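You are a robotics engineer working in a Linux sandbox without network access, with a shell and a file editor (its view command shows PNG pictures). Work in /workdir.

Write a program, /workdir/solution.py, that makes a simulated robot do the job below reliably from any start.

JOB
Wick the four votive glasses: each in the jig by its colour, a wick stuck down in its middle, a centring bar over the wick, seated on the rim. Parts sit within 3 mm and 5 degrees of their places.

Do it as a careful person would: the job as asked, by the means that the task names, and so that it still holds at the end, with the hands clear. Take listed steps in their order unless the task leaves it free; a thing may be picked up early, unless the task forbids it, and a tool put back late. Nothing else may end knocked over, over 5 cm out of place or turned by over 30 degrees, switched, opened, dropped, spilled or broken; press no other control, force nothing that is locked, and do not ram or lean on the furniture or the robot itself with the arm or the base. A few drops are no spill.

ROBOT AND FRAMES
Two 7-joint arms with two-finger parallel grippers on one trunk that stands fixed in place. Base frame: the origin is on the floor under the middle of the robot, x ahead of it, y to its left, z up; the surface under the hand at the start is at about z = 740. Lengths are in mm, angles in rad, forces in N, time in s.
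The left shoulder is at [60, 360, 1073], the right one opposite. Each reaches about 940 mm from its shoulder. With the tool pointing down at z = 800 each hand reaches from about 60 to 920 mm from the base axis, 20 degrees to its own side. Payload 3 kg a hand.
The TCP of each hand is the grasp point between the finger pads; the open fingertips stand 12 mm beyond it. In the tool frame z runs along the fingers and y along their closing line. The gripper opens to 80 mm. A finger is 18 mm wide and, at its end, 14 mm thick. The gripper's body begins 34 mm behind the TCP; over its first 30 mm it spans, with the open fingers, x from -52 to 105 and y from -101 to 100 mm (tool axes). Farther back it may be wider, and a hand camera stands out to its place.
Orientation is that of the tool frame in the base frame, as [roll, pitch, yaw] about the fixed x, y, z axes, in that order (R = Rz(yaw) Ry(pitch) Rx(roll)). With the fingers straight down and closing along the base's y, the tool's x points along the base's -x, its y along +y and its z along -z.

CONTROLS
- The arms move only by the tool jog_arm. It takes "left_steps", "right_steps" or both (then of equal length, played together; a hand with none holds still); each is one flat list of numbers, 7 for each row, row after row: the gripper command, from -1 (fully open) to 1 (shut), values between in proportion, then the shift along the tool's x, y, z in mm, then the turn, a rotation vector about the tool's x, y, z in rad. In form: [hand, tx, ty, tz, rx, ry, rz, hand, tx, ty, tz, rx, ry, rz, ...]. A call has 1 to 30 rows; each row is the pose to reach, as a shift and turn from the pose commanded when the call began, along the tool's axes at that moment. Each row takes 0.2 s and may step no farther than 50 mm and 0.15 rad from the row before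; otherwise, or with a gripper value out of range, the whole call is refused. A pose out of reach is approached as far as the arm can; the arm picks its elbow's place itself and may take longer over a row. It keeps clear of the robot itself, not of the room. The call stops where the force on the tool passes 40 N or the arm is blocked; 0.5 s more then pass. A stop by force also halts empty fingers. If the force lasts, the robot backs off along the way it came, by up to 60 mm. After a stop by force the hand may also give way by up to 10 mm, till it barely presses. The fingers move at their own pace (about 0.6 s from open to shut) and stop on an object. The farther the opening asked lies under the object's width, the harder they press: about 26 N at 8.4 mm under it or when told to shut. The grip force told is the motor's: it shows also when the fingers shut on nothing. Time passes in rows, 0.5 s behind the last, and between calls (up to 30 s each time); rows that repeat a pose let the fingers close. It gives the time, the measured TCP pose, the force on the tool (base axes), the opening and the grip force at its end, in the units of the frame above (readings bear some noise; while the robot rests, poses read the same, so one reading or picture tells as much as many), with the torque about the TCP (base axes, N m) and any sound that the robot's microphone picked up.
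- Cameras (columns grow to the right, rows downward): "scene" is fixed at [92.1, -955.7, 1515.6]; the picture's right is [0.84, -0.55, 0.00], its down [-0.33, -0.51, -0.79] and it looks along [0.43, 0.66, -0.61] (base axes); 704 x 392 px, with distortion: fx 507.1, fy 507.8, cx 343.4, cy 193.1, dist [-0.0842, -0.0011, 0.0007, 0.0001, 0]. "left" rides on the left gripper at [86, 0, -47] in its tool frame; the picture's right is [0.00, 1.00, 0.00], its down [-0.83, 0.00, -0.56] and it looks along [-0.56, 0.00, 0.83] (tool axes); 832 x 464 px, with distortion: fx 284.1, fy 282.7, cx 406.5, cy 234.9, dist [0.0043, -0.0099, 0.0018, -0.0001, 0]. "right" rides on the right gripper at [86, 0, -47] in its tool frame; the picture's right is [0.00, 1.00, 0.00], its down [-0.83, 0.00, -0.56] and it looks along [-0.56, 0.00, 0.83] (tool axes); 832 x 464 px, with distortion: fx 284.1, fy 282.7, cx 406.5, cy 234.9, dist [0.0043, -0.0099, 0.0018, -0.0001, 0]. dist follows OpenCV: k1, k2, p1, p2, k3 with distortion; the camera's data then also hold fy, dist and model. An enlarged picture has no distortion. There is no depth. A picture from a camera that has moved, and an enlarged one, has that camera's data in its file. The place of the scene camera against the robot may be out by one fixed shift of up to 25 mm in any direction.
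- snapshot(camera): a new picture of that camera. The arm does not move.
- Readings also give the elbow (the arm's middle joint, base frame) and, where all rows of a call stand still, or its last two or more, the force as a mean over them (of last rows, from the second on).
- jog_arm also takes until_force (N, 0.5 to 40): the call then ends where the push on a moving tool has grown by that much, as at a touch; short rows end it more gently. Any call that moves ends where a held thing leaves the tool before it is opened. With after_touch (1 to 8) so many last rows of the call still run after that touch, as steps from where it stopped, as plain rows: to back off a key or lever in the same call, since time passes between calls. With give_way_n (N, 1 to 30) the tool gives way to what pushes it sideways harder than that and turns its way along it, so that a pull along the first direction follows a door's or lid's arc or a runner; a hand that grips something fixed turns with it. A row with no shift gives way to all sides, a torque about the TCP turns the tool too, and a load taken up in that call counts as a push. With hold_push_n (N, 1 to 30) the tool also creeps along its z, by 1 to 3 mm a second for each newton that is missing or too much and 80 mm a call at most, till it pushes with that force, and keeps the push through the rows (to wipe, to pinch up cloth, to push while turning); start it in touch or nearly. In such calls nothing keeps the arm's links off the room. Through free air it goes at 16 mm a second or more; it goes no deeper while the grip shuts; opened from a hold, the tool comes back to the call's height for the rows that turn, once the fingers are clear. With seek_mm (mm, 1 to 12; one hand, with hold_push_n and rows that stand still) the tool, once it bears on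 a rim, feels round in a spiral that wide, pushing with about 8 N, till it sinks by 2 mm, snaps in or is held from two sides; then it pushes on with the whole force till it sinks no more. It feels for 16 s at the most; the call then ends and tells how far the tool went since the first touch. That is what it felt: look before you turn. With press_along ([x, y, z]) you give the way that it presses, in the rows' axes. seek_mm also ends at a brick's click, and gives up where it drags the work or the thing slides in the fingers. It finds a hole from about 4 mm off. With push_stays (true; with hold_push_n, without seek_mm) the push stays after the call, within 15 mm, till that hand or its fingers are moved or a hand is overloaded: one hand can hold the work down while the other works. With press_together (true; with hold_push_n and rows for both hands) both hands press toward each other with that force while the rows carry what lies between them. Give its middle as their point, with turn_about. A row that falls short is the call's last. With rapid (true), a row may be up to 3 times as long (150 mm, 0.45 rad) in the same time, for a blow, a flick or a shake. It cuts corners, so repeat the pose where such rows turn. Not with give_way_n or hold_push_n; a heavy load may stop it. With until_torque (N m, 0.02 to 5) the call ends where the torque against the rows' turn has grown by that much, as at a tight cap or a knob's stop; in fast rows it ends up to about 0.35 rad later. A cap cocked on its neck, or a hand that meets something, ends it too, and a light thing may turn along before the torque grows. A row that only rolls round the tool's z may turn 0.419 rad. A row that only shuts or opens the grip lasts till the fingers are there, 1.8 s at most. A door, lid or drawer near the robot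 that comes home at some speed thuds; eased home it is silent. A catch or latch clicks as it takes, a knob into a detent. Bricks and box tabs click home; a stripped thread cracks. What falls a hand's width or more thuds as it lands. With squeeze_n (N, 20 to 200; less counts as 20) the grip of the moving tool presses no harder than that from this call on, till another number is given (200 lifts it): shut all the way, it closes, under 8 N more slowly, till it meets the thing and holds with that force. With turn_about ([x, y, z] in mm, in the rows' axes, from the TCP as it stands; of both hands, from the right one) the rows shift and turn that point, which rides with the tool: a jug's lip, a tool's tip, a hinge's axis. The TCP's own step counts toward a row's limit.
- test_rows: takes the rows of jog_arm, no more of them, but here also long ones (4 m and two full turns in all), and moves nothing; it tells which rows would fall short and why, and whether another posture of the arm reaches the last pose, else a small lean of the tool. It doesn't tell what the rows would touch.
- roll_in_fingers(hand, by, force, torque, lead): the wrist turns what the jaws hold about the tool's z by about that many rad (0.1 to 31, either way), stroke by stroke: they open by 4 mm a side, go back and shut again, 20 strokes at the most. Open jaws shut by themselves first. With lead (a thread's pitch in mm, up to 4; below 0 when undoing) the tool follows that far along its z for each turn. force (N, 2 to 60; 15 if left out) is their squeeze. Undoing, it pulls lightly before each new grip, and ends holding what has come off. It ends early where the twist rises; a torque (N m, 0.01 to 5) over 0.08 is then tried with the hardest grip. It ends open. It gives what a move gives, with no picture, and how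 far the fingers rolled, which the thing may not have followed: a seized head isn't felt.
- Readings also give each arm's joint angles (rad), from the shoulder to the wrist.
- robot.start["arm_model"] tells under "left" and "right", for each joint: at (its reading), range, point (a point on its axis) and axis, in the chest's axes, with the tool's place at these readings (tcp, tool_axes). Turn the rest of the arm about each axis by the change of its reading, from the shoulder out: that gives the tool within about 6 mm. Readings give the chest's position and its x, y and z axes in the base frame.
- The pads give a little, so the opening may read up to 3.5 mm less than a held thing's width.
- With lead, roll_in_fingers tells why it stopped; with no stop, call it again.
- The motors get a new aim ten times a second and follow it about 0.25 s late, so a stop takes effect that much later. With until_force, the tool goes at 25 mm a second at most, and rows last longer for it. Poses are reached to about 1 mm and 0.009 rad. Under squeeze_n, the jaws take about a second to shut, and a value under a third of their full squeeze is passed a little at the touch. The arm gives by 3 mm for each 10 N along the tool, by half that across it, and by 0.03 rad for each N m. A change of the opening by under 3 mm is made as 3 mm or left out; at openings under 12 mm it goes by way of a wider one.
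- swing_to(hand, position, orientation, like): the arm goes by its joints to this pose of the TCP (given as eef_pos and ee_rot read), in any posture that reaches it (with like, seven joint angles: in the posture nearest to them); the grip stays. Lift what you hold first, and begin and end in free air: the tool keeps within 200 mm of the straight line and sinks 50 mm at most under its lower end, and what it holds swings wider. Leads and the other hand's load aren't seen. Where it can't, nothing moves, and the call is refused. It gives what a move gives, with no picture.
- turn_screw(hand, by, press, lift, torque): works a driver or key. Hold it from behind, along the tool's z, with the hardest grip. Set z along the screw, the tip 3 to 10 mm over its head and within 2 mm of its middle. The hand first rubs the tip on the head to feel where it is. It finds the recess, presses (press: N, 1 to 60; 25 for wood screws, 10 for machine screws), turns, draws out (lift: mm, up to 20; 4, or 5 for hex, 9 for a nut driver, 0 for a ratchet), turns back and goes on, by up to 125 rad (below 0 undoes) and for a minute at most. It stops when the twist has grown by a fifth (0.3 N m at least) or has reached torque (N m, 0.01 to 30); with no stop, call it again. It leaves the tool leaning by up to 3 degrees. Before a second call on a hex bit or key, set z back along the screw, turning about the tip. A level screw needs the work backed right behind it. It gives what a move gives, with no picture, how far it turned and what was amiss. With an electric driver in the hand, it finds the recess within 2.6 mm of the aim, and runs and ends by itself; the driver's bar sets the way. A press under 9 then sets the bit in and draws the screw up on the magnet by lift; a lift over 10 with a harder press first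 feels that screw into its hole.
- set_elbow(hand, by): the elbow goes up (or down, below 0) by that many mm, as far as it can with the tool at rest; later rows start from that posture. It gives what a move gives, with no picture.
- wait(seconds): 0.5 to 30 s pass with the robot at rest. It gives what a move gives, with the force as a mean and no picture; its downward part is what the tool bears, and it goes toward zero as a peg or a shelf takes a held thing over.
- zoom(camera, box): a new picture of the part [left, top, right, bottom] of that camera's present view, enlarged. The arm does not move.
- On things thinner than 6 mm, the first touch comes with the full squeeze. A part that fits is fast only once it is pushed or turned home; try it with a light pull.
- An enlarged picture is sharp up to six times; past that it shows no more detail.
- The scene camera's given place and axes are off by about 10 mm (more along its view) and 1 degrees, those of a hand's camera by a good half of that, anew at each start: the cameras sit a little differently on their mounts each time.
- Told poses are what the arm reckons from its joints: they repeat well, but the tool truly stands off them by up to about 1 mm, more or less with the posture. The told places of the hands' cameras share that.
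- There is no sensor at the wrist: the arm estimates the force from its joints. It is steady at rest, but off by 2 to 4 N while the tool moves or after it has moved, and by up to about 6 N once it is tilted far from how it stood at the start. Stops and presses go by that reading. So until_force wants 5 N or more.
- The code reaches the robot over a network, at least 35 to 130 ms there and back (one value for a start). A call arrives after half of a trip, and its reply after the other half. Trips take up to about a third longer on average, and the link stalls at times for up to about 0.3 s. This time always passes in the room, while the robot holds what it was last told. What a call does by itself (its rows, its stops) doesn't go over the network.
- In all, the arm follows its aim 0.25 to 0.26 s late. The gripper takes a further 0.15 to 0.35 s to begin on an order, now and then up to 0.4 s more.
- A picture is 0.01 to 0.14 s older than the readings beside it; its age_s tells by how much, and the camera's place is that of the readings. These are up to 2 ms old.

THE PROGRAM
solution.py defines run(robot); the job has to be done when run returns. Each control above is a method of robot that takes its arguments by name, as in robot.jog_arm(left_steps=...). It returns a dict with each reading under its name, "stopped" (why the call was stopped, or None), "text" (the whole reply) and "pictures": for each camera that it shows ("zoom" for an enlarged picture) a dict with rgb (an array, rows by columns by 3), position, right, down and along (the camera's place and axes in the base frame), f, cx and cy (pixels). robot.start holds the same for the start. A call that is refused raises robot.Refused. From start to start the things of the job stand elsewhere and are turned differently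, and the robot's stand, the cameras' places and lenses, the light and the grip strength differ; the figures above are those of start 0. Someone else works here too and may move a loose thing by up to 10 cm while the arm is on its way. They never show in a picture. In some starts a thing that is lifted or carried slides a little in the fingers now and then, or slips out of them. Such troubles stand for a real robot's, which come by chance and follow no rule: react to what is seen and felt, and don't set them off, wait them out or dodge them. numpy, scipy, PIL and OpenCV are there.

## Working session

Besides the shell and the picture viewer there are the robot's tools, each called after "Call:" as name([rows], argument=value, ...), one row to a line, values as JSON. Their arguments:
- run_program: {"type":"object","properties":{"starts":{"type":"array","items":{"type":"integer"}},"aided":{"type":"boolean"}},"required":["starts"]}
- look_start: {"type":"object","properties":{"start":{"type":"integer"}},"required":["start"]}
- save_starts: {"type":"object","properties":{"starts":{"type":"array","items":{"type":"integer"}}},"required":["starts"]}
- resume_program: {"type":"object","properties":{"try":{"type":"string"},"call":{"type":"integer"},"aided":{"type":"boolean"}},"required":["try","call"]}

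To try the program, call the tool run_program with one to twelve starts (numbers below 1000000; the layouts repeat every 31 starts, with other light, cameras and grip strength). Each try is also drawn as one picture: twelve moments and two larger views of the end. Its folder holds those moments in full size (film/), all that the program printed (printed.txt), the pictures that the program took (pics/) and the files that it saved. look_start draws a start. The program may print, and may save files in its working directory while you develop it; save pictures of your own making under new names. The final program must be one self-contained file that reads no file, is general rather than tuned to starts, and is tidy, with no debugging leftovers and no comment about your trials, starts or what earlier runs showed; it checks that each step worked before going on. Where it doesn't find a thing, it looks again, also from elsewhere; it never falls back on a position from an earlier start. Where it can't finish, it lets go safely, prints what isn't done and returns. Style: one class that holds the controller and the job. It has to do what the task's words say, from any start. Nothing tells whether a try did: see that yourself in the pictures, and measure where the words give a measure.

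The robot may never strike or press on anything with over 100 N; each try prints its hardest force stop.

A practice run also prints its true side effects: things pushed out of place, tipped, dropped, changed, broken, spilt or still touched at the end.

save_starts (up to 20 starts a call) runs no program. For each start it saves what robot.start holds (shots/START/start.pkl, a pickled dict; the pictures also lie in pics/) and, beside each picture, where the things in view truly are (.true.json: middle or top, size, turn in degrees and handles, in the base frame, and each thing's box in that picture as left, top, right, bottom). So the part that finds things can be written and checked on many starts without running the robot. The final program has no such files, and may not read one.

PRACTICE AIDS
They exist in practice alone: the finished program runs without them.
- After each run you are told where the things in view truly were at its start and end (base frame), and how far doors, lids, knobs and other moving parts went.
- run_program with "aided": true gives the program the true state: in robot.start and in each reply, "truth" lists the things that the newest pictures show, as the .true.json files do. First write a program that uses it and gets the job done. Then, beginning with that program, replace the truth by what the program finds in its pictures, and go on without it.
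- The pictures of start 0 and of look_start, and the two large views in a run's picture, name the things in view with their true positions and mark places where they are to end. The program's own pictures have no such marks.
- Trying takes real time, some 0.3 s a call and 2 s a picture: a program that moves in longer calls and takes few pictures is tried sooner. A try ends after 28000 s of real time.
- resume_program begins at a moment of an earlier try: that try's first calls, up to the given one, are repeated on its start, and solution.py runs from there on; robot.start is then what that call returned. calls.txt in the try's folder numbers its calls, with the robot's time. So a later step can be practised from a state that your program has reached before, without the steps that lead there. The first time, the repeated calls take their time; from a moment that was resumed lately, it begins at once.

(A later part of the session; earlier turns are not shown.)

```bash
cd /workdir; sed -n 560,1120p solution.py
```

```text
    search = (16, 16, 16, 0.15, 0.15), (4, 4, 4, 1, 1)
    frames.sort(key=lambda frame: -best_trial(views, glass_outline, frame, *search)[1])
    glass = max((fit(views, glass_outline, frame, *search) for frame in frames[:14]),
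                key=evidence, default=None)
    if glass is None or evidence(glass) < 25:
        return None
    return Record(kind="glass", colour=colour, p=glass.p,
                  R=np.eye(3) if upright(glass) else glass.R)


def find_wicks(view):
    feet = level_grid(WORK_CENTRE, WORK_HALF, 1.5, TABLE_Z + BOARD_HEIGHT)
    pixels = project(view, feet + TAB_HEIGHT * UP)

    def facing(field, direction):
        x, y = np.moveaxis(unit(direction), -1, 0).astype(np.float32)
        return field[..., 0] * (y * y - x * x) - field[..., 1] * 2 * x * y

    # A round tab on the board with a stem that runs straight up from its middle.
    field, (per_x, per_y) = sample(view.edges, pixels), np.gradient(pixels, axis=(0, 1))
    tab = 0
    for x, y, _, tx, ty, _ in circle(0, 0, 0, TAB_RADIUS / 1.5, 16)[:8]:
        edge = facing(field, tx * per_x + ty * per_y)
        tab = tab + sum(np.roll(edge, (round(k * x), round(k * y)), (0, 1)) for k in (-1, 1)) / 16
    feet = np.array([feet[at] for at in peaks(tab, 0.3, 4, 60)]).reshape(-1, 3)
    stem = line((0, 0, 10), (0, 0, WICK_HEIGHT), 16)
    for foot in feet:
        along = agreement(view, stem, np.eye(3), foot[None], 2.5 * scale_at(view, foot))[0]
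        if np.median(along) > 0.1:
            wick = fit([view], wick_outline, sliding(foot), (3, 3), (1, 1))
            if wick.support > 0.45:
                yield Record(kind="wick", colour=None, R=wick.R, p=wick.p, merit=wick.support)


def bar_likeness(colours):
    """From 0 to 1: how much colours look like the bars' dark brown."""
    return (ramp(colours[..., 0], 0.08, 0.18) * ramp(colours[..., 1], 0.16, 0.08)
            * ramp(colours[..., 2], 0.25, 0.0))


def find_bars(view):
    points = level_grid(WORK_CENTRE, WORK_HALF, 2, TABLE_Z + 10)
    score, yaws = best_oblongs(bar_likeness(colours_at(view, points)[0]), BAR_HALF, (7, 15), 2, 24)
    for at in peaks(score, 0.5, 11, 10):
        bar = fit([view], bar_outline, sliding(points[at] - 10 * UP, turn(UP, yaws[at])),
                  (9, 9, 0.2), (1.5, 1.5, 0.05))
        if bar.support > 0.45:
            yield Record(kind="bar", colour=None, R=bar.R, p=bar.p, merit=bar.support * score[at])


FINDERS = {"glass": find_glasses, "wick": find_wicks, "bar": find_bars}


def adopt(thing, fits, least):
    """Give a thing the frame of the best of some fits, if its support reaches `least`."""
    good = [found for found in fits if found.support >= least]
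    if good:
        best = max(good, key=lambda found: found.support)
        thing.R, thing.p = best.R, best.p
    return bool(good)


def apart(one, other):
    return np.linalg.norm((one.p - other.p)[:2])


def coincide(one, other):
    return apart(one, other) < (40 if one.kind == "glass" else 16)


def things_in(views, kind):
    """The things of a kind that some views show, those that most views bear out first."""
    sightings = [(thing.merit * np.sqrt(scale_at(view, thing.p)), index, thing)
                 for index, view in enumerate(views) for thing in FINDERS[kind](view)]
    things = []
    for merit, index, thing in sorted(sightings, key=lambda sighting: -sighting[0]):
        same = next((t for t in things if coincide(t, thing)), None)
        if same is None:
            things.append(same := Record(**vars(thing), votes={}))
        same.votes.setdefault(index, merit)
    for thing in things:
        in_row = [t for t in things if kind == "wick" and abs(apart(t, thing) - WICK_PITCH) < 4]
        thing.merit = (sum(thing.votes.values())
                       + 0.4 * max((sum(t.votes.values()) for t in in_row), default=0))
    return sorted((t for t in things if t.merit > 0.55), key=lambda t: -t.merit)


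# ---------------------------------------------------------------- reach and clearance

def arm_measures(model, chest):
    points, axes = np.array(model["point"]), np.array(model["axis"])
    forearm, hand = points[4] - points[3], model["tcp"] - points[5]
    return Record(shoulder=points[1] + chest, upper=np.linalg.norm(points[3] - points[1]),
                  fore=np.linalg.norm(forearm), bend=np.arccos(abs(unit(forearm) @ axes[4])),
                  crank=np.linalg.norm(np.cross(hand, axes[6])), hand=abs(hand @ axes[6]),
                  roll_sign=-np.sign(axes[6] @ model["tool_axes"][2]), roll_range=model["range"][6])


def posture(arm, poses):
    """Wrist, elbow and spare reach of an arm with its elbow up, and whether the poses suit it."""
    def dot(a, b):
        return (a * b).sum(-1, keepdims=True)
    axes = tool_axes(poses)
    ahead, fingers = -axes[..., 0], axes[..., 2]
    flange = poses[:, :3] - arm.hand * fingers
    forearm = unit(flange - arm.shoulder)
    for _ in range(6):
        out = unit(forearm - fingers * dot(forearm, fingers))
        wrist = flange - arm.crank * out
        span = wrist - arm.shoulder
        length, way = np.sqrt(dot(span, span)), unit(span)
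        above = unit(UP - way * way[:, 2:])
        angle = np.arccos(np.clip((arm.fore ** 2 + length ** 2 - arm.upper ** 2)
                                  / (2 * arm.fore * length), -1, 1))
        forearm = np.cos(angle + arm.bend) * way - np.sin(angle + arm.bend) * above
    plain = poses[:, 3] - bearing(span)
    swivel = wrap(np.arctan2(dot(np.cross(ahead, out), fingers), dot(ahead, out))[:, 0] - plain)
    roll = arm.roll_sign * (plain + swivel)
    spare = arm.upper + arm.fore - length[:, 0]
    possible = ((spare > 2) & (length[:, 0] > 230)
                & (dot(forearm, fingers)[:, 0] < 0.97) & (np.abs(swivel) < 1.4)
                & (roll > arm.roll_range[0] + 0.2) & (roll < arm.roll_range[1] - 0.2))
    return Record(wrist=wrist, hinge=np.cross(fingers, out), spare=spare, roll=roll,
                  elbow=wrist - arm.fore * (np.cos(angle) * way - np.sin(angle) * above),
                  possible=possible)


def within_reach(arm, poses, spare):
    """The poses, drawn toward the shoulder where they leave less reach than `spare`."""
    poses = np.array(poses, float)
    for _ in range(3):
        lack = np.maximum(spare - posture(arm, poses).spare, 0)
        poses[:, :2] -= lack[:, None] * unit(poses[:, :2] - arm.shoulder[:2])
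    return poses


def balls(xs, ys, zs, radius):
    return grid(xs, ys, zs, [radius]).reshape(-1, 4).astype(float)


def hand_balls(opening):
    """Rows of [x, y, z, radius] in the tool frame that wrap the fingers, hand and camera."""
    sides = np.array([-1, 1])
    return np.vstack([
        balls((-4.5, 4.5), sides * (opening / 2 + 4.5), (-2, 7), 5.5),
        balls((-4.5, 4.5), sides * (opening / 2 + 9.5), (-2, 7), 5.5),
        balls((-4, 4), sides * (opening / 2 + 14), (-13,), 7),
        balls((-4, 4), sides * (opening / 2 + 17), (-26,), 9),
        balls((-10, 10), np.linspace(-90, 90, 11), (-49, -72, -96), 16),
        balls((-40,), (-8, 8), (-60, -75), 17),
        [(91, 0, -69, 26), (65, 0, -83, 12), (42, 0, -93, 12)],
        balls((0,), (-72, 72), (-135,), 28),
        balls((0,), (0,), (-140, -195, -250), 52)])


def thing_balls(kind):
    """The same for a thing, in its own frame; a glass is given room to slide down."""
    if kind == "glass":
        rings = np.vstack([circle(0, 0, z, GLASS_RADIUS - 5, 14)[:, :3] for z in (-5, 26, 57)])
        return np.c_[rings, np.full(len(rings), 6.0)]
    if kind == "wick":
        return np.vstack([balls((-6, 6), (-6, 6), (3,), 4),
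                          balls((0,), (0,), np.arange(15, WICK_HEIGHT, 15), 3)])
    return balls(np.linspace(-30, 30, 7), (-3, 3), (6, 10), 7)


def gaps_to_block(points, block):
    """Distances to a block that stands on the table: an oblong grown by a radius, with a top."""
    local = (points - block.p) @ turn(UP, block.yaw)
    beyond = np.abs(local[..., :2]) - block.half
    aside = (np.linalg.norm(np.maximum(beyond, 0), axis=-1) + np.minimum(beyond.max(-1), 0)
             - block.radius)
    over = points[..., 2] - block.top
    gaps = np.where((aside > 0) & (over > 0), np.hypot(aside, over), np.maximum(aside, over))
    if block.lean:
        before = (local[..., 2] * np.sin(block.lean)
                  - (local[..., 0] + block.half[0]) * np.cos(block.lean))
        gaps = np.maximum(gaps, before - block.radius)
    return gaps


def make_block(p, yaw, half, radius, height, lean=0.0):
    return Record(p=p, yaw=yaw, half=np.array(half), radius=radius, top=p[2] + height, lean=lean)


def board_under(feet):
    """The block of the board on which the wicks stand in a row."""
    if len(feet) < 2:
        return None
    middle = np.mean(feet, 0)
    row = np.linalg.svd(feet - middle)[2][0]
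    return make_block(np.r_[middle[:2], TABLE_Z], bearing(row), BOARD_HALF, 0, BOARD_HEIGHT)


def blocks_of(thing):
    if thing.kind == "glass":
        half, slant = thing.R[:, 2] * GLASS_HEIGHT / 2, np.hypot(*thing.R[:2, 2])
        return [make_block(thing.p + half, bearing(half), (slant * GLASS_HEIGHT / 2, 0),
                           GLASS_RADIUS, half[2] + slant * GLASS_RADIUS)]
    if thing.kind == "wick":
        return [make_block(thing.p, 0, (0, 0), 4, WICK_HEIGHT)]
    return [make_block(thing.p, heading(thing.R), BAR_HALF, 0, BAR_HEIGHT)]


def lean_to_stand(axis):
    """The hand's lean at which an axis, given in the tool frame, points up."""
    return np.arctan2(-axis[..., 0], -axis[..., 2])


def way_to_set(kind, axis):
    """The lean for setting down a thing with that axis, the tilt left, and if it will lie."""
    lean = lean_to_stand(axis)
    lying = np.abs(lean - np.clip(lean, *LEAN_RANGES[kind])) > SAFE_TILT
    lean = lean - lying * np.sign(lean) * np.pi / 2
    within = np.clip(lean, *LEAN_RANGES[kind])
    return Record(lean=within, tilt=np.abs(lean - within), lying=lying)


def grasps(thing):
    """Ways to take a thing, in groups of one width: poses, opening and a cost for each pose."""
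    leans, half_turns = np.radians(np.arange(-45, 46, 2.5)), np.pi * np.arange(-2, 3)
    along = heading(thing.R) + half_turns

    def group(width, opening, yaws, point, cost=0.0, tilts=(0,)):
        poses = grid([0], [0], [0], yaws, leans, np.radians(tilts)).reshape(-1, 6)
        axes = tool_axes(poses)
        poses[:, :3] = point - PAD_AT[2] * axes[..., 2]
        tips = np.abs(axes[:, 2]) @ (7, opening / 2 + 13, 12)
        lift = np.maximum(TABLE_Z + 2.5 + tips - poses[:, 2], 0)
        poses[:, :3] += lift[:, None] * unit(UP - axes[..., 1] * axes[:, 2:, 1])
        return Record(width=width, opening=opening, poses=poses, cost=cost)

    def righting(tilt, lying, skews=(0,)):
        """Grasps by which a tipped thing is stood up, or laid where that can be done next."""
        axis, cost = thing.R[:, 2], 6 * (tilt + lying + max(skews))
        if thing.kind == "bar":
            found = group(2 * BAR_HALF[0], FULL_OPENING, along + np.pi / 2,
                          thing.p + axis * (BAR_HEIGHT + BAR_BOSS) / 2, cost)
        else:
            yaws = np.add.outer(skews, bearing(axis) + half_turns).ravel()
            found = group(2 * GLASS_RADIUS, 72, ALL_YAWS if axis[2] < -0.9 else yaws,
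                          thing.p + axis * (17 if axis[2] < -0.5 else GLASS_HEIGHT - 17), cost,
                          (-24, -12, 0, 12, 24) if abs(axis[2]) < 0.3 else (0,))
        way = way_to_set(thing.kind, axis @ tool_axes(found.poses))
        found.poses = found.poses[(way.lying == lying) & (way.tilt <= tilt)]
        return found

    turning = []
    if not upright(thing):
        turning = [righting(tilt, False) for tilt in (0, 0.2, 0.33, SAFE_TILT)]
    if thing.kind == "glass" and turning:
        return turning + [righting(0.1, True), righting(0.1, True, (-0.35, 0.35))]
    if thing.kind == "glass":
        return [group(2 * GLASS_RADIUS, 72, ALL_YAWS, thing.p + (GLASS_HEIGHT - 17) * UP)]
    if thing.kind == "wick":
        return [group(2 * WICK_RADIUS, 24, ALL_YAWS, thing.p + (WICK_HEIGHT - 18) * UP)]
    point = thing.p + (thing.R[:, 2] + UP) * BAR_HEIGHT / 2 - 1.2 * UP
    across = [group(2 * BAR_HALF[1], opening, along, point + shift * thing.R[:, 0],
                    cost + abs(shift) / 25 + 15 * bool(turning), np.arange(-12, 13, 4))
              for shift in (0, -14, 14) for opening, cost in ((34, 0.0), (28, 0.3))]
    if turning:
        return turning + [righting(0.4, True)] + across
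    endwise = [group(2 * BAR_HALF[0], FULL_OPENING, along + np.pi / 2,
                     point - 2 * UP + shift * thing.R[:, 1], 1.5 + abs(shift) / 50)
               for shift in (0, -7, 7)]
    askew = [group(2 * BAR_HALF[1], opening, np.r_[along - skew, along + skew],
                   point + shift * thing.R[:, 0], 3 + skew)
             for shift in (0, -22, 22) for skew, opening in ((0.45, 48), (0.85, 70))]
    return across + endwise + askew


def suits_laying(width, pose):
    """Whether a bar held so can be seated without the fingertips meeting the rim."""
    return width <= 2 * BAR_HALF[1] and abs(pose[4]) < 0.2


# ---------------------------------------------------------------- the job

class Setback(Exception):
    """A step did not work out; `near` is where a thing has to be looked for because of it."""

    def __init__(self, reason, near=None):
        super().__init__(reason)
        self.near = near


class VotiveJob:
    """Drives both arms and wicks the four glasses."""

    def __init__(self, robot):
        self.robot = robot
        self.reading = start = robot.start
        self.arms = {}
        for hand in HANDS:
            arm = self.arms[hand] = arm_measures(start["arm_model"][hand], start["chest position"])
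            arm.R, arm.p = self.measured(hand)
            arm.opening, arm.rows, arm.held, arm.jig = self.width(hand), [], None, None
            picture = self.ask("snapshot", camera=hand)["pictures"][hand]
            arm.camera = Record(offset=arm.p - tool_frame_of(picture)[1], mount=np.zeros(6))
        self.jig = self.leaflet = self.board = None
        self.loose, self.pockets = [], []

    def ask(self, control, **arguments):
        """Call a control that is safe to repeat, again if the call is broken off."""
        for _ in range(4):
            try:
                return getattr(self.robot, control)(**arguments)
            except self.robot.Refused:
                continue
        raise Setback(f"the robot does not answer to {control}")

    # ------------------------------------------------------------ moving
    # The add_ methods queue rows of [pose, opening] for a hand, and `go` runs them.

    def measured(self, hand):
        return (Rotation.from_euler("xyz", self.reading[f"{hand}_ee_rot"]).as_matrix(),
                np.array(self.reading[f"{hand}_eef_pos"], float))

    def width(self, hand):
        return self.reading[f"{hand}_gripper_width"]

    def joints(self, hand):
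        return np.array(self.reading[f"{hand}_joint angles"])

    def pose(self, hand):
        """Where the hand's queue ends, with the yaw counted as the wrist is wound."""
        arm = self.arms[hand]
        if arm.rows:
            return arm.rows[-1][:6].copy()
        wound = bearing(arm.p - arm.shoulder) + arm.roll_sign * self.joints(hand)[6]
        yaw, lean, tilt = tool_angles(arm.R)
        return np.r_[arm.p, wound + wrap(yaw - wound), lean, tilt]

    def add_move(self, hand, corners, step=20.0):
        """Go along straight lines through the corners, by up to `step` mm a row."""
        arm, path = self.arms[hand], np.vstack([self.pose(hand), corners])
        legs = np.diff(path, axis=0)
        marks = np.r_[0, np.cumsum(np.maximum(np.linalg.norm(legs[:, :3], axis=1) / step,
                                              np.linalg.norm(legs[:, 3:], axis=1) / 0.13))]
        for at in np.linspace(0, marks[-1], int(np.ceil(marks[-1] - 0.01)) + 1)[1:]:
            arm.rows.append(np.r_[[np.interp(at, marks, column) for column in path.T], arm.opening])

    def add_rest(self, hand, count=1):
        self.arms[hand].rows += [np.r_[self.pose(hand), self.arms[hand].opening]] * count

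    def add_grip(self, hand, opening):
        self.arms[hand].opening = opening
        self.add_rest(hand)

    def go(self, hand, slack=8.0, **options):
        """Run the queued rows; with jog_arm's options for touch, tells if they ended early."""
        arm = self.arms[hand]
        if not arm.rows:
            self.add_rest(hand)
        rows, arm.rows = np.array(arm.rows), []
        for batch in np.array_split(rows, -(-len(rows) // ROWS_PER_CALL)):
            self.jog(hand, batch, options)
            self.check_hold(hand)
            stopped, short = self.reading["stopped"], np.linalg.norm(arm.p - batch[-1, :3])
            if options and (stopped or short > 3):
                return True
            if stopped or short > slack:
                raise Setback(f"the {hand} arm did not get there ({stopped or 'it fell short'})")
        return False

    def jog(self, hand, rows, options):
        arm = self.arms[hand]
        steps = np.c_[np.clip(1 - 2 * rows[:, 6] / FULL_OPENING, -1, 1),
                      (rows[:, :3] - arm.p) @ arm.R,
                      Rotation.from_matrix(arm.R.T @ tool_axes(rows)).as_rotvec()]
        arguments = {f"{hand}_steps": steps.round(5).ravel().tolist(), **options}
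        try:
            self.reading = self.robot.jog_arm(**arguments)
        except self.robot.Refused:
            self.reading = self.ask("wait", seconds=0.5)
        self.track(hand, rows[-1, :6])

    def track(self, hand, asked):
        """Rows count from the commanded pose, which the readings tell only with some scatter."""
        arm, (R, p) = self.arms[hand], self.measured(hand)
        shift = p - asked[:3]
        twist = Rotation.from_matrix(R @ tool_axes(asked).T).as_rotvec()
        arm.p = p if self.reading["stopped"] or np.linalg.norm(shift) > 3 else asked[:3] + shift / 2
        arm.R = R if np.linalg.norm(twist) > 0.025 else (
            Rotation.from_rotvec(twist / 5).as_matrix() @ tool_axes(asked))

    def lower(self, hand, depth, force=7.0, step=3.0):
        """Go on straight down, at most by `depth`; tells whether something was touched."""
        self.add_move(hand, raised(self.pose(hand), -depth), step)
        return self.go(hand, until_force=force)

    def press(self, hand, force, rows, **options):
        """Push straight down for so many rows; gives the push that is felt at the end."""
        self.add_rest(hand, rows)
        self.go(hand, hold_push_n=force, press_along=(-self.arms[hand].R[2]).tolist(), **options)
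        return self.reading[f"{hand}_contact_force"][2]

    def await_fingers(self, hand):
        opening = self.arms[hand].opening
        for _ in range(3):
            if (self.reading[f"{hand}_gripper_force"] > 10 if opening == 0
                    else abs(self.width(hand) - opening) < 3.5):
                return
            self.add_rest(hand)
            self.go(hand)

    def set_opening(self, hand, opening):
        self.add_grip(hand, opening)
        self.go(hand)
        self.await_fingers(hand)

    def blocks(self, without=()):
        found = [block for t in self.loose + self.placed() if not any(t is w for w in without)
                 for block in blocks_of(t)]
        if self.board:
            found.append(self.board)
        if self.jig:
            found.append(make_block(self.jig.p, heading(self.jig.R), JIG_HALF, 0, JIG_HEIGHT))
            found.append(make_block(self.jig.p, heading(self.jig.R), (14, JIG_HALF[1] + 24), 0, 8))
        if self.leaflet:
            R, p = self.leaflet.R, self.leaflet.p
            found.append(make_block(p + R[:, 0] * LEAFLET_DEPTH / 2, heading(R),
                                    (LEAFLET_DEPTH / 2, LEAFLET_HALF), 4,
                                    LEAFLET_LENGTH * np.cos(LEAFLET_LEAN) + 6, LEAFLET_LEAN))
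        return found

    def clearance(self, hand, poses, opening, without=(), held=None):
        """For each pose, the least gap of hand, forearm and held thing to all else."""
        stance, shape = posture(self.arms[hand], poses), hand_balls(opening)
        fingertips = shape[:, 2] > -5
        if held:
            extra = thing_balls(held.kind)
            shape = np.vstack([shape, np.c_[extra[:, :3] @ held.R.T + held.p, extra[:, 3]]])
        limb = [stance.wrist + k * stance.hinge for k in (-45, 45)]
        limb += [stance.wrist + k * (stance.elbow - stance.wrist) for k in (0.2, 0.4, 0.6)]
        centres = np.concatenate([shape[:, :3] @ np.swapaxes(tool_axes(poses), 1, 2)
                                  + poses[:, None, :3], np.stack(limb, 1)], 1)
        radii = np.r_[shape[:, 3], np.full(len(limb), 66.0)]
        gaps = centres[..., 2] - TABLE_Z
        gaps[:, np.flatnonzero(fingertips)] += 20
        for block in self.blocks(without):
            low = centres[..., 2] - radii < block.top + 25
            gaps[low] = np.minimum(gaps[low], gaps_to_block(centres[low], block))
        return (gaps - radii).min(1)

    def handiest(self, hand, poses, opening, without=(), limit=np.inf):
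        """The least awkward of the poses that are in reach and clear, with its cost, or None."""
        arm, stance = self.arms[hand], posture(self.arms[hand], poses)
        twist = np.abs(stance.roll - 0.4 * np.mean(arm.roll_range))
        stretch = np.interp(stance.spare, (2, 6, 18), (1.2, 0.5, 0))
        cost = np.abs(poses[:, 4:]) @ (3, 6) + 0.25 * twist + stretch
        waiting, best, count = np.argsort(cost), None, 8
        while len(waiting := waiting[stance.possible[waiting] & (cost[waiting] < limit)]):
            tried, waiting, count = waiting[:count], waiting[count:], 3 * count
            gaps = self.clearance(hand, poses[tried], opening, without)
            total = cost[tried] + np.where(gaps < 1.5, np.inf, 0.1 * np.maximum(10 - gaps, 0))
            if total.min() < limit:
                limit = total.min()
                best = Record(pose=poses[tried[total.argmin()]], cost=limit)
        return best

    def route(self, hand, goal, opening, bulge):
        """A path that bulges to one side, and rises as far as the things on the way call for."""
        arm, start = self.arms[hand], self.pose(hand)
        leg = goal - start
        count = 3 + int(max(np.linalg.norm(leg[:2]) / 10, np.linalg.norm(leg[3:]) / 0.08))
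        path, needed = np.linspace(start, goal, count), np.zeros(count)
        path[:, :2] += bulge * np.outer(np.sin(np.linspace(0, np.pi, count)), (-leg[1], leg[0]))
        if not arm.held and np.linalg.norm(leg[:2]) > 30:
            path[:, 2] = np.maximum(path[:, 2], TABLE_Z + WICK_HEIGHT + 40)
        path, low = within_reach(arm, path, 2), np.arange(count)
        for _ in range(60):
            gaps = self.clearance(hand, path[low], max(opening, self.width(hand)), held=arm.held)
            low, gaps = low[gaps < 15], gaps[gaps < 15]
            if not len(low):
                break
            path[low, 2] += np.maximum(16 - gaps, 4)
            needed[low] = path[low, 2]
        away = np.linalg.norm(path[:, None, :2] - path[:, :2], axis=2)
        path[:, 2] = np.maximum(path[:, 2], (needed - 0.4 * np.maximum(away - 20, 0)).max(1))
        return path

    def hazard(self, hand, path):
        """How ill a path suits a load, which is best carried low, near and over free table."""
        stance = posture(self.arms[hand], path)
        room = np.min([gaps_to_block(path[:, :3] * (1, 1, 0), b) for b in self.blocks()], 0)
        risk = (path[:, 2] - TABLE_Z + 150 * ramp(room, 55, 25) + 60 * ramp(stance.spare, 120, 0)
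                + 1000 * ~stance.possible)
        return np.linalg.norm(np.diff(path[:, :2], axis=0), axis=1) @ risk[1:]

    def travel(self, hand, goal, opening=None, rest=1):
        """Go to a pose clear of the things in between; a load goes round them where it can."""
        arm, start, goal = self.arms[hand], self.pose(hand), np.array(goal, float)
        opening = arm.opening if opening is None else opening
        if np.abs(goal - start) @ (1, 1, 1, 50, 50, 50) + abs(opening - arm.opening) < 3:
            return
        if arm.held:
            path = min((self.route(hand, goal, opening, bulge) for bulge in BULGES),
                       key=lambda way: self.hazard(hand, way))
        else:
            path = self.route(hand, goal, opening, 0)
        if path[0, 2] > start[2] + 3:
            self.add_move(hand, path[0], 25.0)
            self.add_rest(hand)
        arm.opening = opening
        self.add_move(hand, path, 40.0 if arm.held else 46.0)
        self.add_move(hand, goal, 32.0)
        self.add_rest(hand, rest)
        self.go(hand)
        self.await_fingers(hand)

    def unwind(self, hand):
        """Swing an arm whose joints have wound toward their ends back to its first posture."""
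        arm, start = self.arms[hand], self.robot.start
        if np.abs(self.joints(hand)[[0, 2, 4]]).max() > 1.45:
            self.add_move(hand, raised(self.pose(hand), max(TABLE_Z + 300 - arm.p[2], 5)), 40.0)
            self.go(hand, slack=np.inf)
            self.reading = self.ask("swing_to", hand=hand, position=list(HOME[hand][:3]),
                                    orientation=start[f"{hand}_ee_rot"],
                                    like=start[f"{hand}_joint angles"])
            arm.R, arm.p = self.measured(hand)

    def make_way_for(self, hand):
        other = HANDS[1 - HANDS.index(hand)]
        if np.linalg.norm(self.arms[other].p - HOME[other][:3]) > 10:
            self.travel(other, HOME[other])
        self.unwind(hand)

    # ------------------------------------------------------------ looking

    def look(self, hand, around=None, margin=40.0):
        """A view from a hand's camera: all of it, or enlarged round some points."""
        camera = self.arms[hand].camera
        if around is None:
            picture = self.ask("snapshot", camera=hand)["pictures"][hand]
            camera.wide = make_view(picture, camera, self.width(hand))
            return camera.wide
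        R, p = self.measured(hand)
        wide, around = Record(**{**vars(camera.wide), "R": R, "p": p}), np.atleast_2d(around)
        pixels = project(wide, around)
        pad = np.array([[margin * scale_at(wide, point)] for point in around])
        size = np.array(wide.image.shape[1::-1])
        low = np.clip((pixels - pad).min(0), 0, size - 80)
        high = np.clip((pixels + pad).max(0), low + 80, size)
        reply = self.ask("zoom", camera=hand, box=[int(k) for k in (*low, *high)])
        return make_view(reply["pictures"]["zoom"], camera, self.width(hand))

    def look_from(self, hand, pose):
        self.make_way_for(hand)
        poses = within_reach(self.arms[hand], raised(np.array(pose), np.arange(0, 200, 10)), 12)
        free = self.clearance(hand, poses, FULL_OPENING) > 15
        self.travel(hand, poses[free.argmax()], FULL_OPENING, rest=5)
        return self.look(hand)

    def find_fixtures(self):
        """Find the jig and the leaflet, and calibrate both cameras on the jig."""
        for shift in ((0, 0), (100, 100), (100, -200), (-60, 150)):
            views = [self.look_from(hand, np.add(LOOKOUTS[hand][0], (*shift, 0, 0, 0, 0)))
                     for hand in HANDS]
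            for view in views:
                view.camera.table = table_colour(view)
```

```bash
cd /workdir; sed -n 1120,1676p solution.py
```

```text
                view.camera.table = table_colour(view)
            self.jig = find_jig(views)
            if self.jig:
                break
        else:
            raise Setback("the jig was not found")
        self.leaflet = find_leaflet(views, self.jig)
        close = self.calibrate_camera("right", views[1])
        self.jig = self.arms["right"].jig
        self.pockets = [Record(y=y, colour=colour, stage=0, parts={}, checks=([], [], []))
                        for y, colour in zip(POCKET_YS, dot_colours(close, self.jig))]
        self.calibrate_camera("left", views[0])
        self.leaflet = find_leaflet(views, self.jig)

    def calibrate_camera(self, hand, overview):
        """Find how a camera sits, from a far view of the jig and three with the hand turned."""
        arm = self.arms[hand]
        span = (self.jig.p - arm.shoulder)[:2]
        for height, swing in ((170, 1.15), (210, 0.9), (250, 1.3)):
            arm.camera.mount, views = np.zeros(6), [overview]
            for back, rise, yaw in ((20, 0, -swing), (50, -30, 0), (20, 0, swing)):
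                at = arm.shoulder[:2] + unit(span) * min(np.linalg.norm(span) - back, 770)
                pose = (*at, TABLE_Z + height + rise, bearing(span) + yaw, 0, 0)
                views.append(self.look_from(hand, pose))
            sightings = [(view, rough) for view in views
                         if (rough := sight_jig(view, self.jig.R, self.jig.p)).support > 0.42]
            if len(sightings) >= 3:
                arm.jig = calibrate(sightings)
                if arm.jig.support > 0.42 and np.abs(arm.camera.mount[3:]).max() < 0.06:
                    return views
        raise Setback(f"the {hand} camera could not be calibrated on the jig")

    def placed(self):
        return [thing for pocket in self.pockets for thing in pocket.parts.values()]

    def lacking(self):
        """The kinds of which not all four are known."""
        kinds = [thing.kind for thing in self.loose + self.placed()]
        return [kind for kind in FINDERS if kinds.count(kind) < len(POCKET_YS)]

    def lacking_colours(self):
        return [c for c in TINTS if c not in [t.colour for t in self.loose + self.placed()]]

    def take_stock(self, views):
        """Add the likeliest of the things in some views to the loose ones, till none is lacking."""
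        for kind in self.lacking():
            for thing in things_in(views, kind):
                known = [t for t in self.loose + self.placed() if t.kind == kind]
                wanted = 1 if thing.colour else len(POCKET_YS)
                if ([t.colour for t in known].count(thing.colour) < wanted
                        and not any(coincide(t, thing) for t in known)
                        and not self.on_fixture(thing.p)):
                    self.loose.append(thing)
                    if self.board:
                        on_board = gaps_to_block(thing.p, self.board) <= 0
                        thing.p[2] = TABLE_Z + BOARD_HEIGHT * on_board

    def survey(self):
        """Look over the table, and again from elsewhere, till all the things are found."""
        for shift in ((0, 0, 0), (-90, 110, -60), (50, -130, -60)):
            if self.lacking():
                hands = HANDS if "glass" in self.lacking() or any(shift) else ["right"]
                views = [self.look_from(hand, np.add(pose, (*shift, 0, 0, 0)))
                         for hand in hands for pose in LOOKOUTS[hand]]
                self.take_stock(views)
                for colour in self.lacking_colours():
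                    for point in colour_patches(views, colour)[:1]:
                        self.search(point)

    def search(self, near):
        """Look for what is lacking round a point."""
        hand = min(HANDS, key=lambda h: np.linalg.norm(self.arms[h].shoulder - near))
        shoulder = self.arms[hand].shoulder[:2]
        span = near[:2] - shoulder
        at = shoulder + unit(span) * np.clip(np.linalg.norm(span) - 20, 330, 740)
        views = [self.look_from(hand, (*at, TABLE_Z + 200, bearing(span) + swing, 0, 0))
                 for swing in (-1.2, 0, 1.2)]
        for glass in filter(None, [find_stray_glass(views, c) for c in self.lacking_colours()]):
            self.loose.append(glass)
            if glass.R[2, 2] < 0.15 or support(views, rim_outline, glass.R, glass.p) < 0.78:
                self.find_mouth(hand, glass)
        self.take_stock(views)
        for kind in {"wick", "bar"}.intersection(self.lacking()):
            self.search_jig(kind)

    def search_jig(self, kind):
        """Look for a wick or a bar that has come down on the jig, or where it belongs."""
        seats, views = np.array([self.seat_of(pocket, self.jig) for pocket in self.pockets]), []
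        for y in (110, 0, -110):
            self.look_from("right", (*(seats.mean(0) + (-60, y, 270)), 0, 0, 0))
            views.append(self.look("right", seats + WICK_HEIGHT * UP, 75))
        shape, stage, level, play, spans, steps = {
            "wick": (upper_wick_outline, 1, GLASS_FLOOR, GLASS_BORE, (54, 44), (1, 1)),
            "bar": (bar_outline, 2, GLASS_HEIGHT - BAR_BOSS, 7, (54, 44, 1.57), (3, 3, 0.1)),
        }[kind]
        for pocket, seat in zip(self.pockets, seats):
            if kind in pocket.parts or kind not in self.lacking():
                continue
            thing = Record(kind=kind, colour=None)
            fits = [fit(views, shape, sliding(seat + z * UP), spans, steps)
                    for z in (level, JIG_HEIGHT - POCKET_FLOOR)]
            if not adopt(thing, fits, 0.6) or any(coincide(thing, t) for t in self.loose):
                continue
            if pocket.stage == stage and apart(thing, pocket.parts["glass"]) < play:
                pocket.parts[kind] = thing
            else:
                self.loose.append(thing)

    def find_mouth(self, hand, glass):
        """Look at the nearer end of a glass that has fallen, to tell its mouth from its foot."""
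        middle = glass.p + glass.R[:, 2] * GLASS_HEIGHT / 2
        span = middle - self.arms[hand].shoulder
        facing, away = sorted([glass.R, glass.R * (-1, 1, -1)], key=lambda R: R[:, 2] @ span)
        yaw = bearing(span) + wrap(bearing(facing[:, 2]) - bearing(span), np.pi)
        self.look_from(hand, (*(middle + 70 * facing[:, 2] + 45 * UP), yaw, 0, 0))
        rim = fit([self.look(hand, middle, 60)], rim_outline, tumbling(middle, facing),
                  (6, 6, 5, 0.1, 0.1), (1, 1, 1, 1, 1))
        glass.R = facing if rim.support > 0.62 else away
        glass.p = middle - glass.R[:, 2] * GLASS_HEIGHT / 2

    def on_fixture(self, point):
        jig = np.abs((point - self.jig.p) @ self.jig.R)
        card = (point - self.leaflet.p) @ self.leaflet.R
        return all(jig[:2] - 8 < JIG_HALF) or (card[0] > 0 and abs(card[1]) < LEAFLET_HALF)

    def sight(self, view, thing):
        """Measure a loose thing anew near where it was seen last; tells whether it is there."""
        def as_seen(shape, spans=(12, 12, 0.12), steps=(1.2, 1.2, 0.04), rises=(0,)):
            return [fit([view], shape, sliding(thing.p + rise * UP, thing.R), spans, steps)
                    for rise in rises]

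        def rolled_over():
            middle = thing.p + thing.R[:, 2] * BAR_HEIGHT / 2
            return [fit([view], bar_outline, floating(middle - R[:, 2] * BAR_HEIGHT / 2, R),
                        (14, 14, 6, 0.12), (1.5, 1.5, 3, 0.04))
                    for R in thing.R @ turn((1, 0, 0), np.arange(4) * np.pi / 2)]

        if thing.kind == "bar":
            fits = as_seen(bar_outline)
            return adopt(thing, fits, 0.74) or adopt(thing, fits + rolled_over(), 0.59)
        if thing.kind == "wick":
            return (adopt(thing, as_seen(wick_outline, (12, 12), (1, 1)), 0.5)
                    or adopt(thing, as_seen(upper_wick_outline, (6, 6), (1, 1)), 0.6))
        if upright(thing):
            return any(adopt(thing, as_seen(glass_outline, (12, 12), (1, 1), rises), 0.55)
                       for rises in ((0,), (-2, -1, 1, 2)))
        return adopt(thing, as_seen(glass_outline), 0.35)

    def sight_held(self, view, held):
        """Measure how a thing sits in the fingers, where it can slide and swing."""
        def frame(x):
            swing = turn((0, 1, 0), x[..., 2])
            p = PAD_AT + swing @ (held.p - PAD_AT) + x[..., [0, 3, 1]]
            return view.R @ swing @ held.R, view.p + p @ view.R.T
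        shape, steps, guesses = {
            "glass": (glass_outline, (1.5, 1.5, 0.04, 2),
                      [(0.7, 0.7, 0.01, 0.7), (12, 26, 0.01, 0.9), (12, 26, 0.3, 0.9)]),
            "wick": (pinched_wick_outline, (1, 2, 0.012, 1),
                     [(0.1, 0.1, 0.4, 2), (0.1, 24, 0.4, 2)]),
            "bar": (bar_outline, (1.2, 1.2, 0.04, 2),
                    [(12, 6, 0.25, 0.9), (30, 12, 0.6, 0.9)]),
        }[held.kind]

        # A freer fit has to be clearly the better one, the more so if it has the thing slide up.
        fits = [fit([view], shape, frame, spans, steps) for spans in guesses]
        found = fits[np.argmax([f.support - k * (0.13 if f.x[1] > -3 else 0.3)
                                for k, f in enumerate(fits)])]
        if held.kind == "glass" and found is fits[0] and found.support > 0.3:
            return
        if found.support < 0.45:
            raise Setback(f"the {held.kind} has shifted too far in the fingers")
        held.R, held.p = view.R.T @ found.R, (found.p - view.p) @ view.R

    # ------------------------------------------------------------ taking and leaving

    def best_grasp(self, hand, thing, without=()):
        best = None
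        for group in grasps(thing):
            limit = best.cost - group.cost if best else np.inf
            if limit > 0.25 and (found := self.handiest(hand, group.poses, group.opening,
                                                        [thing, *without], limit)):
                best = Record(pose=found.pose, cost=found.cost + group.cost,
                              width=group.width, opening=group.opening)
        return best

    def pick(self, hand, thing):
        """Hover over a loose thing, measure it from close by and take it."""
        self.make_way_for(hand)
        hover = 38 if thing.kind == "bar" else 48
        for looks in range(4):
            grasp = self.best_grasp(hand, thing)
            if grasp is None:
                raise Setback(f"the {hand} hand cannot get at a {thing.kind}")
            above = raised(grasp.pose, hover)
            if looks and np.abs((above - self.pose(hand)) * (1, 1, 1, 30, 30, 30)).max() < 7:
                break
            self.travel(hand, above, grasp.opening)
            view = self.look(hand, [thing.p, grasp.pose[:3]], 30 if thing.kind == "wick" else 48)
            if not self.sight(view, thing):
                self.forget(thing)
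                raise Setback(f"a {thing.kind} is no longer where it was seen", thing.p)
        self.add_move(hand, raised(above, -12))
        self.seize(hand, thing, grasp)

    def pick_again(self, hand, pocket, kind):
        """Take hold of a part where it sits in the jig."""
        thing = pocket.parts[kind]
        grasp = self.best_grasp(hand, thing, pocket.parts.values())
        if grasp is None:
            raise Setback(f"the {hand} hand cannot get at the {kind} at the {pocket.colour} pocket")
        self.make_way_for(hand)
        self.travel(hand, raised(grasp.pose, 44), grasp.opening)
        self.seize(hand, thing, grasp)

    def seize(self, hand, thing, grasp):
        arm = self.arms[hand]
        self.forget(thing)
        self.add_move(hand, grasp.pose, 12.0)
        if thing.kind == "glass" and self.go(hand, until_force=10):
            raise Setback("the fingers came down on something", thing.p)
        with suppress(Setback):  # The fingers may hold the thing even if the call is stopped.
            self.set_opening(hand, 0)
        if not (max(grasp.width - 4, 0.4) < self.width(hand) < grasp.width + 1.5
                and np.linalg.norm(arm.p - grasp.pose[:3]) < 8):
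            self.set_opening(hand, grasp.opening)
            raise Setback(f"the fingers did not close on the {thing.kind}", thing.p)

        # Shutting the fingers has centred and squared the thing between them.
        R, p = self.measured(hand)
        crosswise = turn(UP, np.pi / 2 if grasp.width == 2 * BAR_HALF[0] else 0.0)
        axis = UP if grasp.width == 2 * BAR_HALF[1] else thing.R[:, 2]
        standing = tool_axes((0, 0, 0, 0, lean_to_stand(axis @ arm.R), 0))
        arm.held = Record(kind=thing.kind, colour=thing.colour, width=grasp.width,
                          R=standing.T @ crosswise, p=(thing.p - p) @ R * (1, 0, 1))

    def forget(self, thing):
        self.loose = [t for t in self.loose if t is not thing]
        for pocket in self.pockets:
            pocket.parts = {kind: t for kind, t in pocket.parts.items() if t is not thing}

    def check_hold(self, hand):
        arm = self.arms[hand]
        if arm.held and self.width(hand) < max(arm.held.width - 6, 0.4):
            kind, arm.held = arm.held.kind, None
            raise Setback(f"a {kind} slipped out of the fingers", arm.p)

    def poses_to_set(self, hand, spot, yaws):
        """The poses that set the held thing down on a spot, one for each yaw of the hand."""
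        held = self.arms[hand].held
        way = way_to_set(held.kind, held.R[:, 2])
        poses = grid([0], [0], [0], yaws, [way.lean], [0]).reshape(-1, 6)
        half_foot = BAR_HALF[1] if held.kind == "bar" else GLASS_RADIUS
        propped = half_foot * (1 if way.lying else np.sin(way.tilt))
        poses[:, :3] = spot + propped * UP - tool_axes(poses) @ held.p
        return poses

    def release_opening(self, hand):
        return min(self.arms[hand].held.width + 12, FULL_OPENING)

    def best_setting(self, hand, spot, without=(), square=False):
        """The best of those poses, or None; if `square`, the thing is set square to the jig."""
        yaws = ALL_YAWS
        if square:
            crosswise = np.pi / 2 * (self.arms[hand].held.width > 2 * BAR_HALF[1])
            yaws = wrap(heading(self.jig.R) + crosswise, np.pi) + np.pi * np.arange(-1, 2)
        best = self.handiest(hand, self.poses_to_set(hand, spot, yaws),
                             self.release_opening(hand), without)
        return best.pose if best else None

    def let_go(self, hand, rise):
        """Open the fingers and rise clear; gives the thing as it was left."""
        arm, (R, p) = self.arms[hand], self.measured(hand)
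        opening, held, arm.held = self.release_opening(hand), arm.held, None
        self.set_opening(hand, opening)
        self.add_move(hand, raised(self.pose(hand), 8))
        self.add_move(hand, raised(self.pose(hand), rise - 8), 25.0)
        self.go(hand, slack=20.0)  # After a push the commanded pose lies under the measured one.
        return Record(kind=held.kind, colour=held.colour, R=turn(UP, heading(R @ held.R)),
                      p=p + R @ held.p)

    def set_aside(self, hand):
        """Put the held thing on free table before the jig, where the right hand reaches it."""
        held = self.arms[hand].held
        lying = way_to_set(held.kind, held.R[:, 2]).lying
        spots = self.jig.p + grid(np.arange(-210, -100, 20.0), np.arange(-300, 241, 20.0),
                                  [0]).reshape(-1, 3)
        room = np.min([gaps_to_block(spots, block) for block in self.blocks()], 0)
        reach = np.max([np.linalg.norm((spots - self.arms[h].shoulder)[:, :2], axis=1)
                        for h in (hand, "right")], 0)
        cost = (np.linalg.norm(spots - self.arms[hand].p, axis=1) + 10 * np.maximum(80 - room, 0)
                + 5 * np.maximum(reach - 700, 0) + 5 * np.maximum(spots[:, 1] - 20, 0))
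        square = lying or held.kind == "bar"
        for k in np.argsort(cost):
            pose = self.best_setting(hand, spots[k], square=square) if room[k] > 45 else None
            if pose is not None:
                break
        else:
            raise Setback(f"there is no free place for a {held.kind}")
        self.travel(hand, raised(pose, 25))
        self.lower(hand, 33)
        thing = self.let_go(hand, 48)
        if lying:
            raise Setback(f"a {held.kind} could not be stood up at one go", thing.p)
        thing.p[2] = TABLE_Z
        self.loose.append(thing)

    # ------------------------------------------------------------ the steps

    def seat_of(self, pocket, jig):
        return jig.p + jig.R @ (POCKET_X, pocket.y, POCKET_FLOOR)

    def aim(self, hand, spot, above, step=10.0):
        """Queue the held thing upright to `above` mm over a spot; gives the pose that sets it."""
        pose = self.poses_to_set(hand, spot, [self.pose(hand)[3]])[0]
        self.add_move(hand, raised(pose, above), step)
        return pose

    def settle(self, pocket, good):
        """Note how a step checks out. It is repeated till it does, but twice at the most."""
        checks = pocket.checks[pocket.stage]
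        checks.append(bool(good))
        if good or checks.count(False) > 2:
            pocket.stage += 1

    def none_in_reach(self, kind):
        """Doubt what was seen of a kind, so that it is looked for afresh."""
        doubted = [t for t in self.loose if t.kind == kind]
        self.loose = [t for t in self.loose if t.kind != kind]
        return Setback(f"no {kind} was found within reach", doubted[0].p if doubted else None)

    def take_easiest(self, kind):
        options = [(self.best_grasp("right", t), t) for t in self.loose if t.kind == kind]
        options = [(grasp.cost + t.p[0] / 1000, t) for grasp, t in options if grasp]
        if not options:
            raise self.none_in_reach(kind)
        _, thing = min(options, key=lambda option: option[0])
        self.pick("right", thing)
        return thing

    def sight_rim(self, view, glass, shape=rim_outline):
        return adopt(glass, [fit([view], shape, sliding(glass.p), (4, 4), (0.7, 0.7))], 0.4)

    def seat_glass(self, pockets):
        options = []
        for pocket, glass, hand in itertools.product(pockets, self.loose, HANDS):
            if glass.colour != pocket.colour or (hand == "right" and glass.p[1] > 110):
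                continue
            grasp = self.best_grasp(hand, glass)
            span = self.seat_of(pocket, self.jig) - self.arms[hand].shoulder
            direct = np.linalg.norm(span[:2]) < 780 and upright(glass)
            in_the_way = self.on_fixture(glass.p) or not upright(glass)
            if grasp:
                cost = grasp.cost + glass.p[0] / 300 - 0.6 * direct - 20 * in_the_way
                options.append((cost, pocket, glass, hand, direct))
        if not options:
            raise self.none_in_reach("glass")
        _, pocket, glass, hand, direct = min(options, key=lambda option: option[0])
        arm = self.arms[hand]
        self.pick(hand, glass)
        seat = self.seat_of(pocket, arm.jig)
        pose = self.best_setting(hand, seat) if direct else None
        if pose is None:
            self.set_aside(hand)
            return
        depth = JIG_HEIGHT - POCKET_FLOOR
        self.travel(hand, raised(pose, depth + 27))
        view = self.look(hand)
        jig = fit([view], jig_outline, sliding(arm.jig.p, arm.jig.R), (3, 3), (1, 1))
        self.sight_held(view, arm.held)
        if jig.support > 0.3:
            seat = self.seat_of(pocket, jig)
        pose = self.aim(hand, seat, depth + 5)
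        self.go(hand)
        self.lower(hand, depth + 12)
        for feeling in ({}, {"seek_mm": 3}, {"seek_mm": 5}):
            if self.measured(hand)[1][2] > pose[2] + 3.5:
                self.press(hand, 12, 8, **feeling)
        if self.measured(hand)[1][2] > pose[2] + 9:
            raise Setback(f"the {pocket.colour} glass did not go into its pocket")
        glass = self.let_go(hand, 55)
        glass.p = seat
        if not (self.sight_rim(self.look(hand, seat + GLASS_HEIGHT * UP, 45), glass)
                and np.linalg.norm(glass.p - seat) < 2.5):
            raise Setback(f"the {pocket.colour} glass does not sit in its pocket", seat)
        pocket.parts["glass"] = glass
        self.settle(pocket, True)

    def stick_wick(self, pockets):
        """Press a wick's tab onto the middle of a glass's floor, or shift one that is off it."""
        hand, pocket = "right", pockets[-1]
        arm, glass = self.arms[hand], pocket.parts["glass"]
        floor, depth = GLASS_FLOOR * UP, GLASS_HEIGHT - GLASS_FLOOR
        if "wick" in pocket.parts:
            self.pick_again(hand, pocket, "wick")
            self.add_move(hand, raised(self.pose(hand), 8))
            self.aim(hand, glass.p + floor, 8)
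        else:
            self.take_easiest("wick")
            pose = self.best_setting(hand, glass.p + floor, [glass])
            if pose is None:
                self.set_aside(hand)
                return
            self.travel(hand, raised(pose, depth + 20))
            view = self.look(hand, [glass.p + GLASS_HEIGHT * UP, arm.p - 35 * UP], 34)
            if not self.sight_rim(view, glass):
                raise Setback(f"the {pocket.colour} glass is not in its pocket")
            self.sight_held(view, arm.held)
            pose = self.aim(hand, glass.p + floor, depth + 12)
            self.add_move(hand, raised(pose, 12), 12.0)
        self.go(hand)
        self.set_wick_down(hand, pocket)

    def set_wick_down(self, hand, pocket):
        glass = pocket.parts["glass"]
        unloaded = self.reading[f"{hand}_contact_force"][2]
        if not self.lower(hand, 24, 5.5):
            raise Setback("the wick did not come down on the floor of the glass")
        pressed = any(self.press(hand, WICK_PRESS, 7) - unloaded > WICK_PRESS - 4 for _ in range(3))
        wick = pocket.parts["wick"] = self.let_go(hand, 48)
        view = self.look(hand, [glass.p + GLASS_HEIGHT * UP, wick.p + WICK_HEIGHT * UP], 30)
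        self.sight_rim(view, glass)
        end = fit([view], wick_end_outline, sliding(glass.p + GLASS_FLOOR * UP),
                  (14, 14), (0.5, 0.5))
        if end.support > 0.5:
            wick.p = end.p
        self.settle(pocket, pressed and end.support > 0.5 and apart(wick, glass) < 2.4)

    def bring_bars_near(self):
        """Bars that can only be reached with a slanting hand are laid nearer to the jig."""
        for bar in [t for t in self.loose if t.kind == "bar"]:
            grasp = self.best_grasp("right", bar, self.loose)
            awkward = grasp and not suits_laying(grasp.width, grasp.pose)
            if awkward and self.best_grasp("right", bar):
                self.pick("right", bar)
                self.set_aside("right")

    def lay_bar(self, pockets):
        """Thread a bar over a wick and seat it on the rim, or right one that lies askew."""
        hand, pocket = "right", pockets[-1]
        arm, glass, wick = self.arms[hand], pocket.parts["glass"], pocket.parts["wick"]
        rest = (GLASS_HEIGHT - BAR_BOSS) * UP
        if "bar" in pocket.parts:
            self.pick_again(hand, pocket, "bar")
            self.add_move(hand, raised(self.pose(hand), 8))
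            yaw = self.pose(hand)[3]
            yaw += wrap(heading(self.jig.R) - yaw, np.pi)
            pose = self.poses_to_set(hand, glass.p + rest, [yaw])[0]
            self.add_move(hand, raised(pose, 8), 5.0)
            self.go(hand)
        else:
            bar = self.take_easiest("bar")
            pose = self.best_setting(hand, glass.p + rest, [glass, wick], square=True)
            if pose is None or not (upright(bar) and suits_laying(arm.held.width, pose)):
                self.set_aside(hand)
                return
            depth = GLASS_FLOOR + WICK_HEIGHT - rest[2]
            self.travel(hand, raised(pose, depth + 14))
            self.sight_held(self.look(hand, [glass.p + rest, arm.p], 38), arm.held)
            pose = self.aim(hand, glass.p + rest, depth + 8, 7.0)
            if self.lower(hand, depth, 7.0, 5.0) and arm.p[2] > pose[2] + 15:
                raise Setback("the wick did not pass through the bar")
        seated = any(self.press(hand, BAR_PRESS, 7) > BAR_PRESS / 2 for _ in range(3))
        if not seated or abs(self.measured(hand)[1][2] - pose[2]) > 8:
            raise Setback("the bar did not come down on the rim")
        bar = pocket.parts["bar"] = self.let_go(hand, 54)
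        bar.p[2] = glass.p[2] + rest[2]
        self.check_bar(self.look(hand, [bar.p, wick.p + WICK_HEIGHT * UP], 42), pocket)

    def check_bar(self, view, pocket):
        glass, bar = pocket.parts["glass"], pocket.parts["bar"]
        self.sight_rim(view, glass, bridged_rim_outline)
        found = fit([view], bar_outline, sliding(bar.p, bar.R), (5, 5, 0.12), (1.2, 1.2, 0.04))
        self.settle(pocket, adopt(bar, [found], 0.56) and apart(bar, glass) < 2.2
                    and abs(wrap(heading(bar.R) - heading(self.jig.R), np.pi)) < 0.06)

    def inspect(self):
        """Withdraw the hand and check all four from above."""
        seats = np.array([self.seat_of(pocket, self.jig) for pocket in self.pockets])
        self.travel("right", (*(seats.mean(0) + (-40, -40, 230)), 0, 0, 0))
        view = self.look("right", seats + GLASS_HEIGHT * UP, 45)
        for pocket in self.pockets:
            pocket.stage -= 1
            self.check_bar(view, pocket)

    # ------------------------------------------------------------ the whole

    def withdraw(self):
        """Lift both hands clear of the work, and put down what they hold."""
        for hand, arm in self.arms.items():
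            arm.rows = []
            if arm.p[2] < TABLE_Z + 130:
                self.add_move(hand, raised(self.pose(hand), 40), 15.0)
                self.go(hand, slack=20.0)
            if arm.held:
                self.unwind(hand)
                self.set_aside(hand)

    def recover(self, setback):
        self.withdraw()
        if setback.near is not None:
            self.search(setback.near)
        self.survey()

    def advance(self):
        """Take the next step: all the glasses first, then the wicks, then the bars."""
        stage = min(pocket.stage for pocket in self.pockets)
        waiting = [pocket for pocket in self.pockets if pocket.stage == stage]
        step = (self.seat_glass, self.stick_wick, self.lay_bar)[stage]
        if step == self.stick_wick and len(waiting) == len(self.pockets):
            self.bring_bars_near()
        step(waiting)
        if self.done():
            self.inspect()

    def done(self):
        return all(pocket.stage == len(STAGES) for pocket in self.pockets)

    def work(self):
        self.find_fixtures()
        self.survey()
        self.board = board_under([t.p for t in self.loose if t.kind == "wick"])
        setbacks, last = [], None
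        for _ in range(40):
            try:
                if last:
                    self.recover(last)
                    last = None
                if self.done():
                    return
                self.advance()
            except Setback as setback:
                last = setback
                setbacks.append(str(setback))
                if setbacks.count(str(setback)) > 3 or len(setbacks) > 10:
                    raise
                print(f"Trying again: {setback}.")
        raise Setback("too many steps had to be repeated")

    def run(self):
        try:
            self.work()
        except (Setback, ValueError, cv2.error) as trouble:
            print(f"Giving up: {trouble}.")
            try:
                self.withdraw()
            except Setback as another:
                print(f"Could not withdraw: {another}.")
        undone = [f"{pocket.colour} {stage}" for pocket in self.pockets
                  for stage, checks in zip(STAGES, pocket.checks) if not any(checks[-1:])]
        if undone or not self.pockets:
            print(f"Not done: {', '.join(undone) or 'all of the job'}.")
        else:
            print("All four glasses are wicked.")


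def run(robot):
    VotiveJob(robot).run()
```

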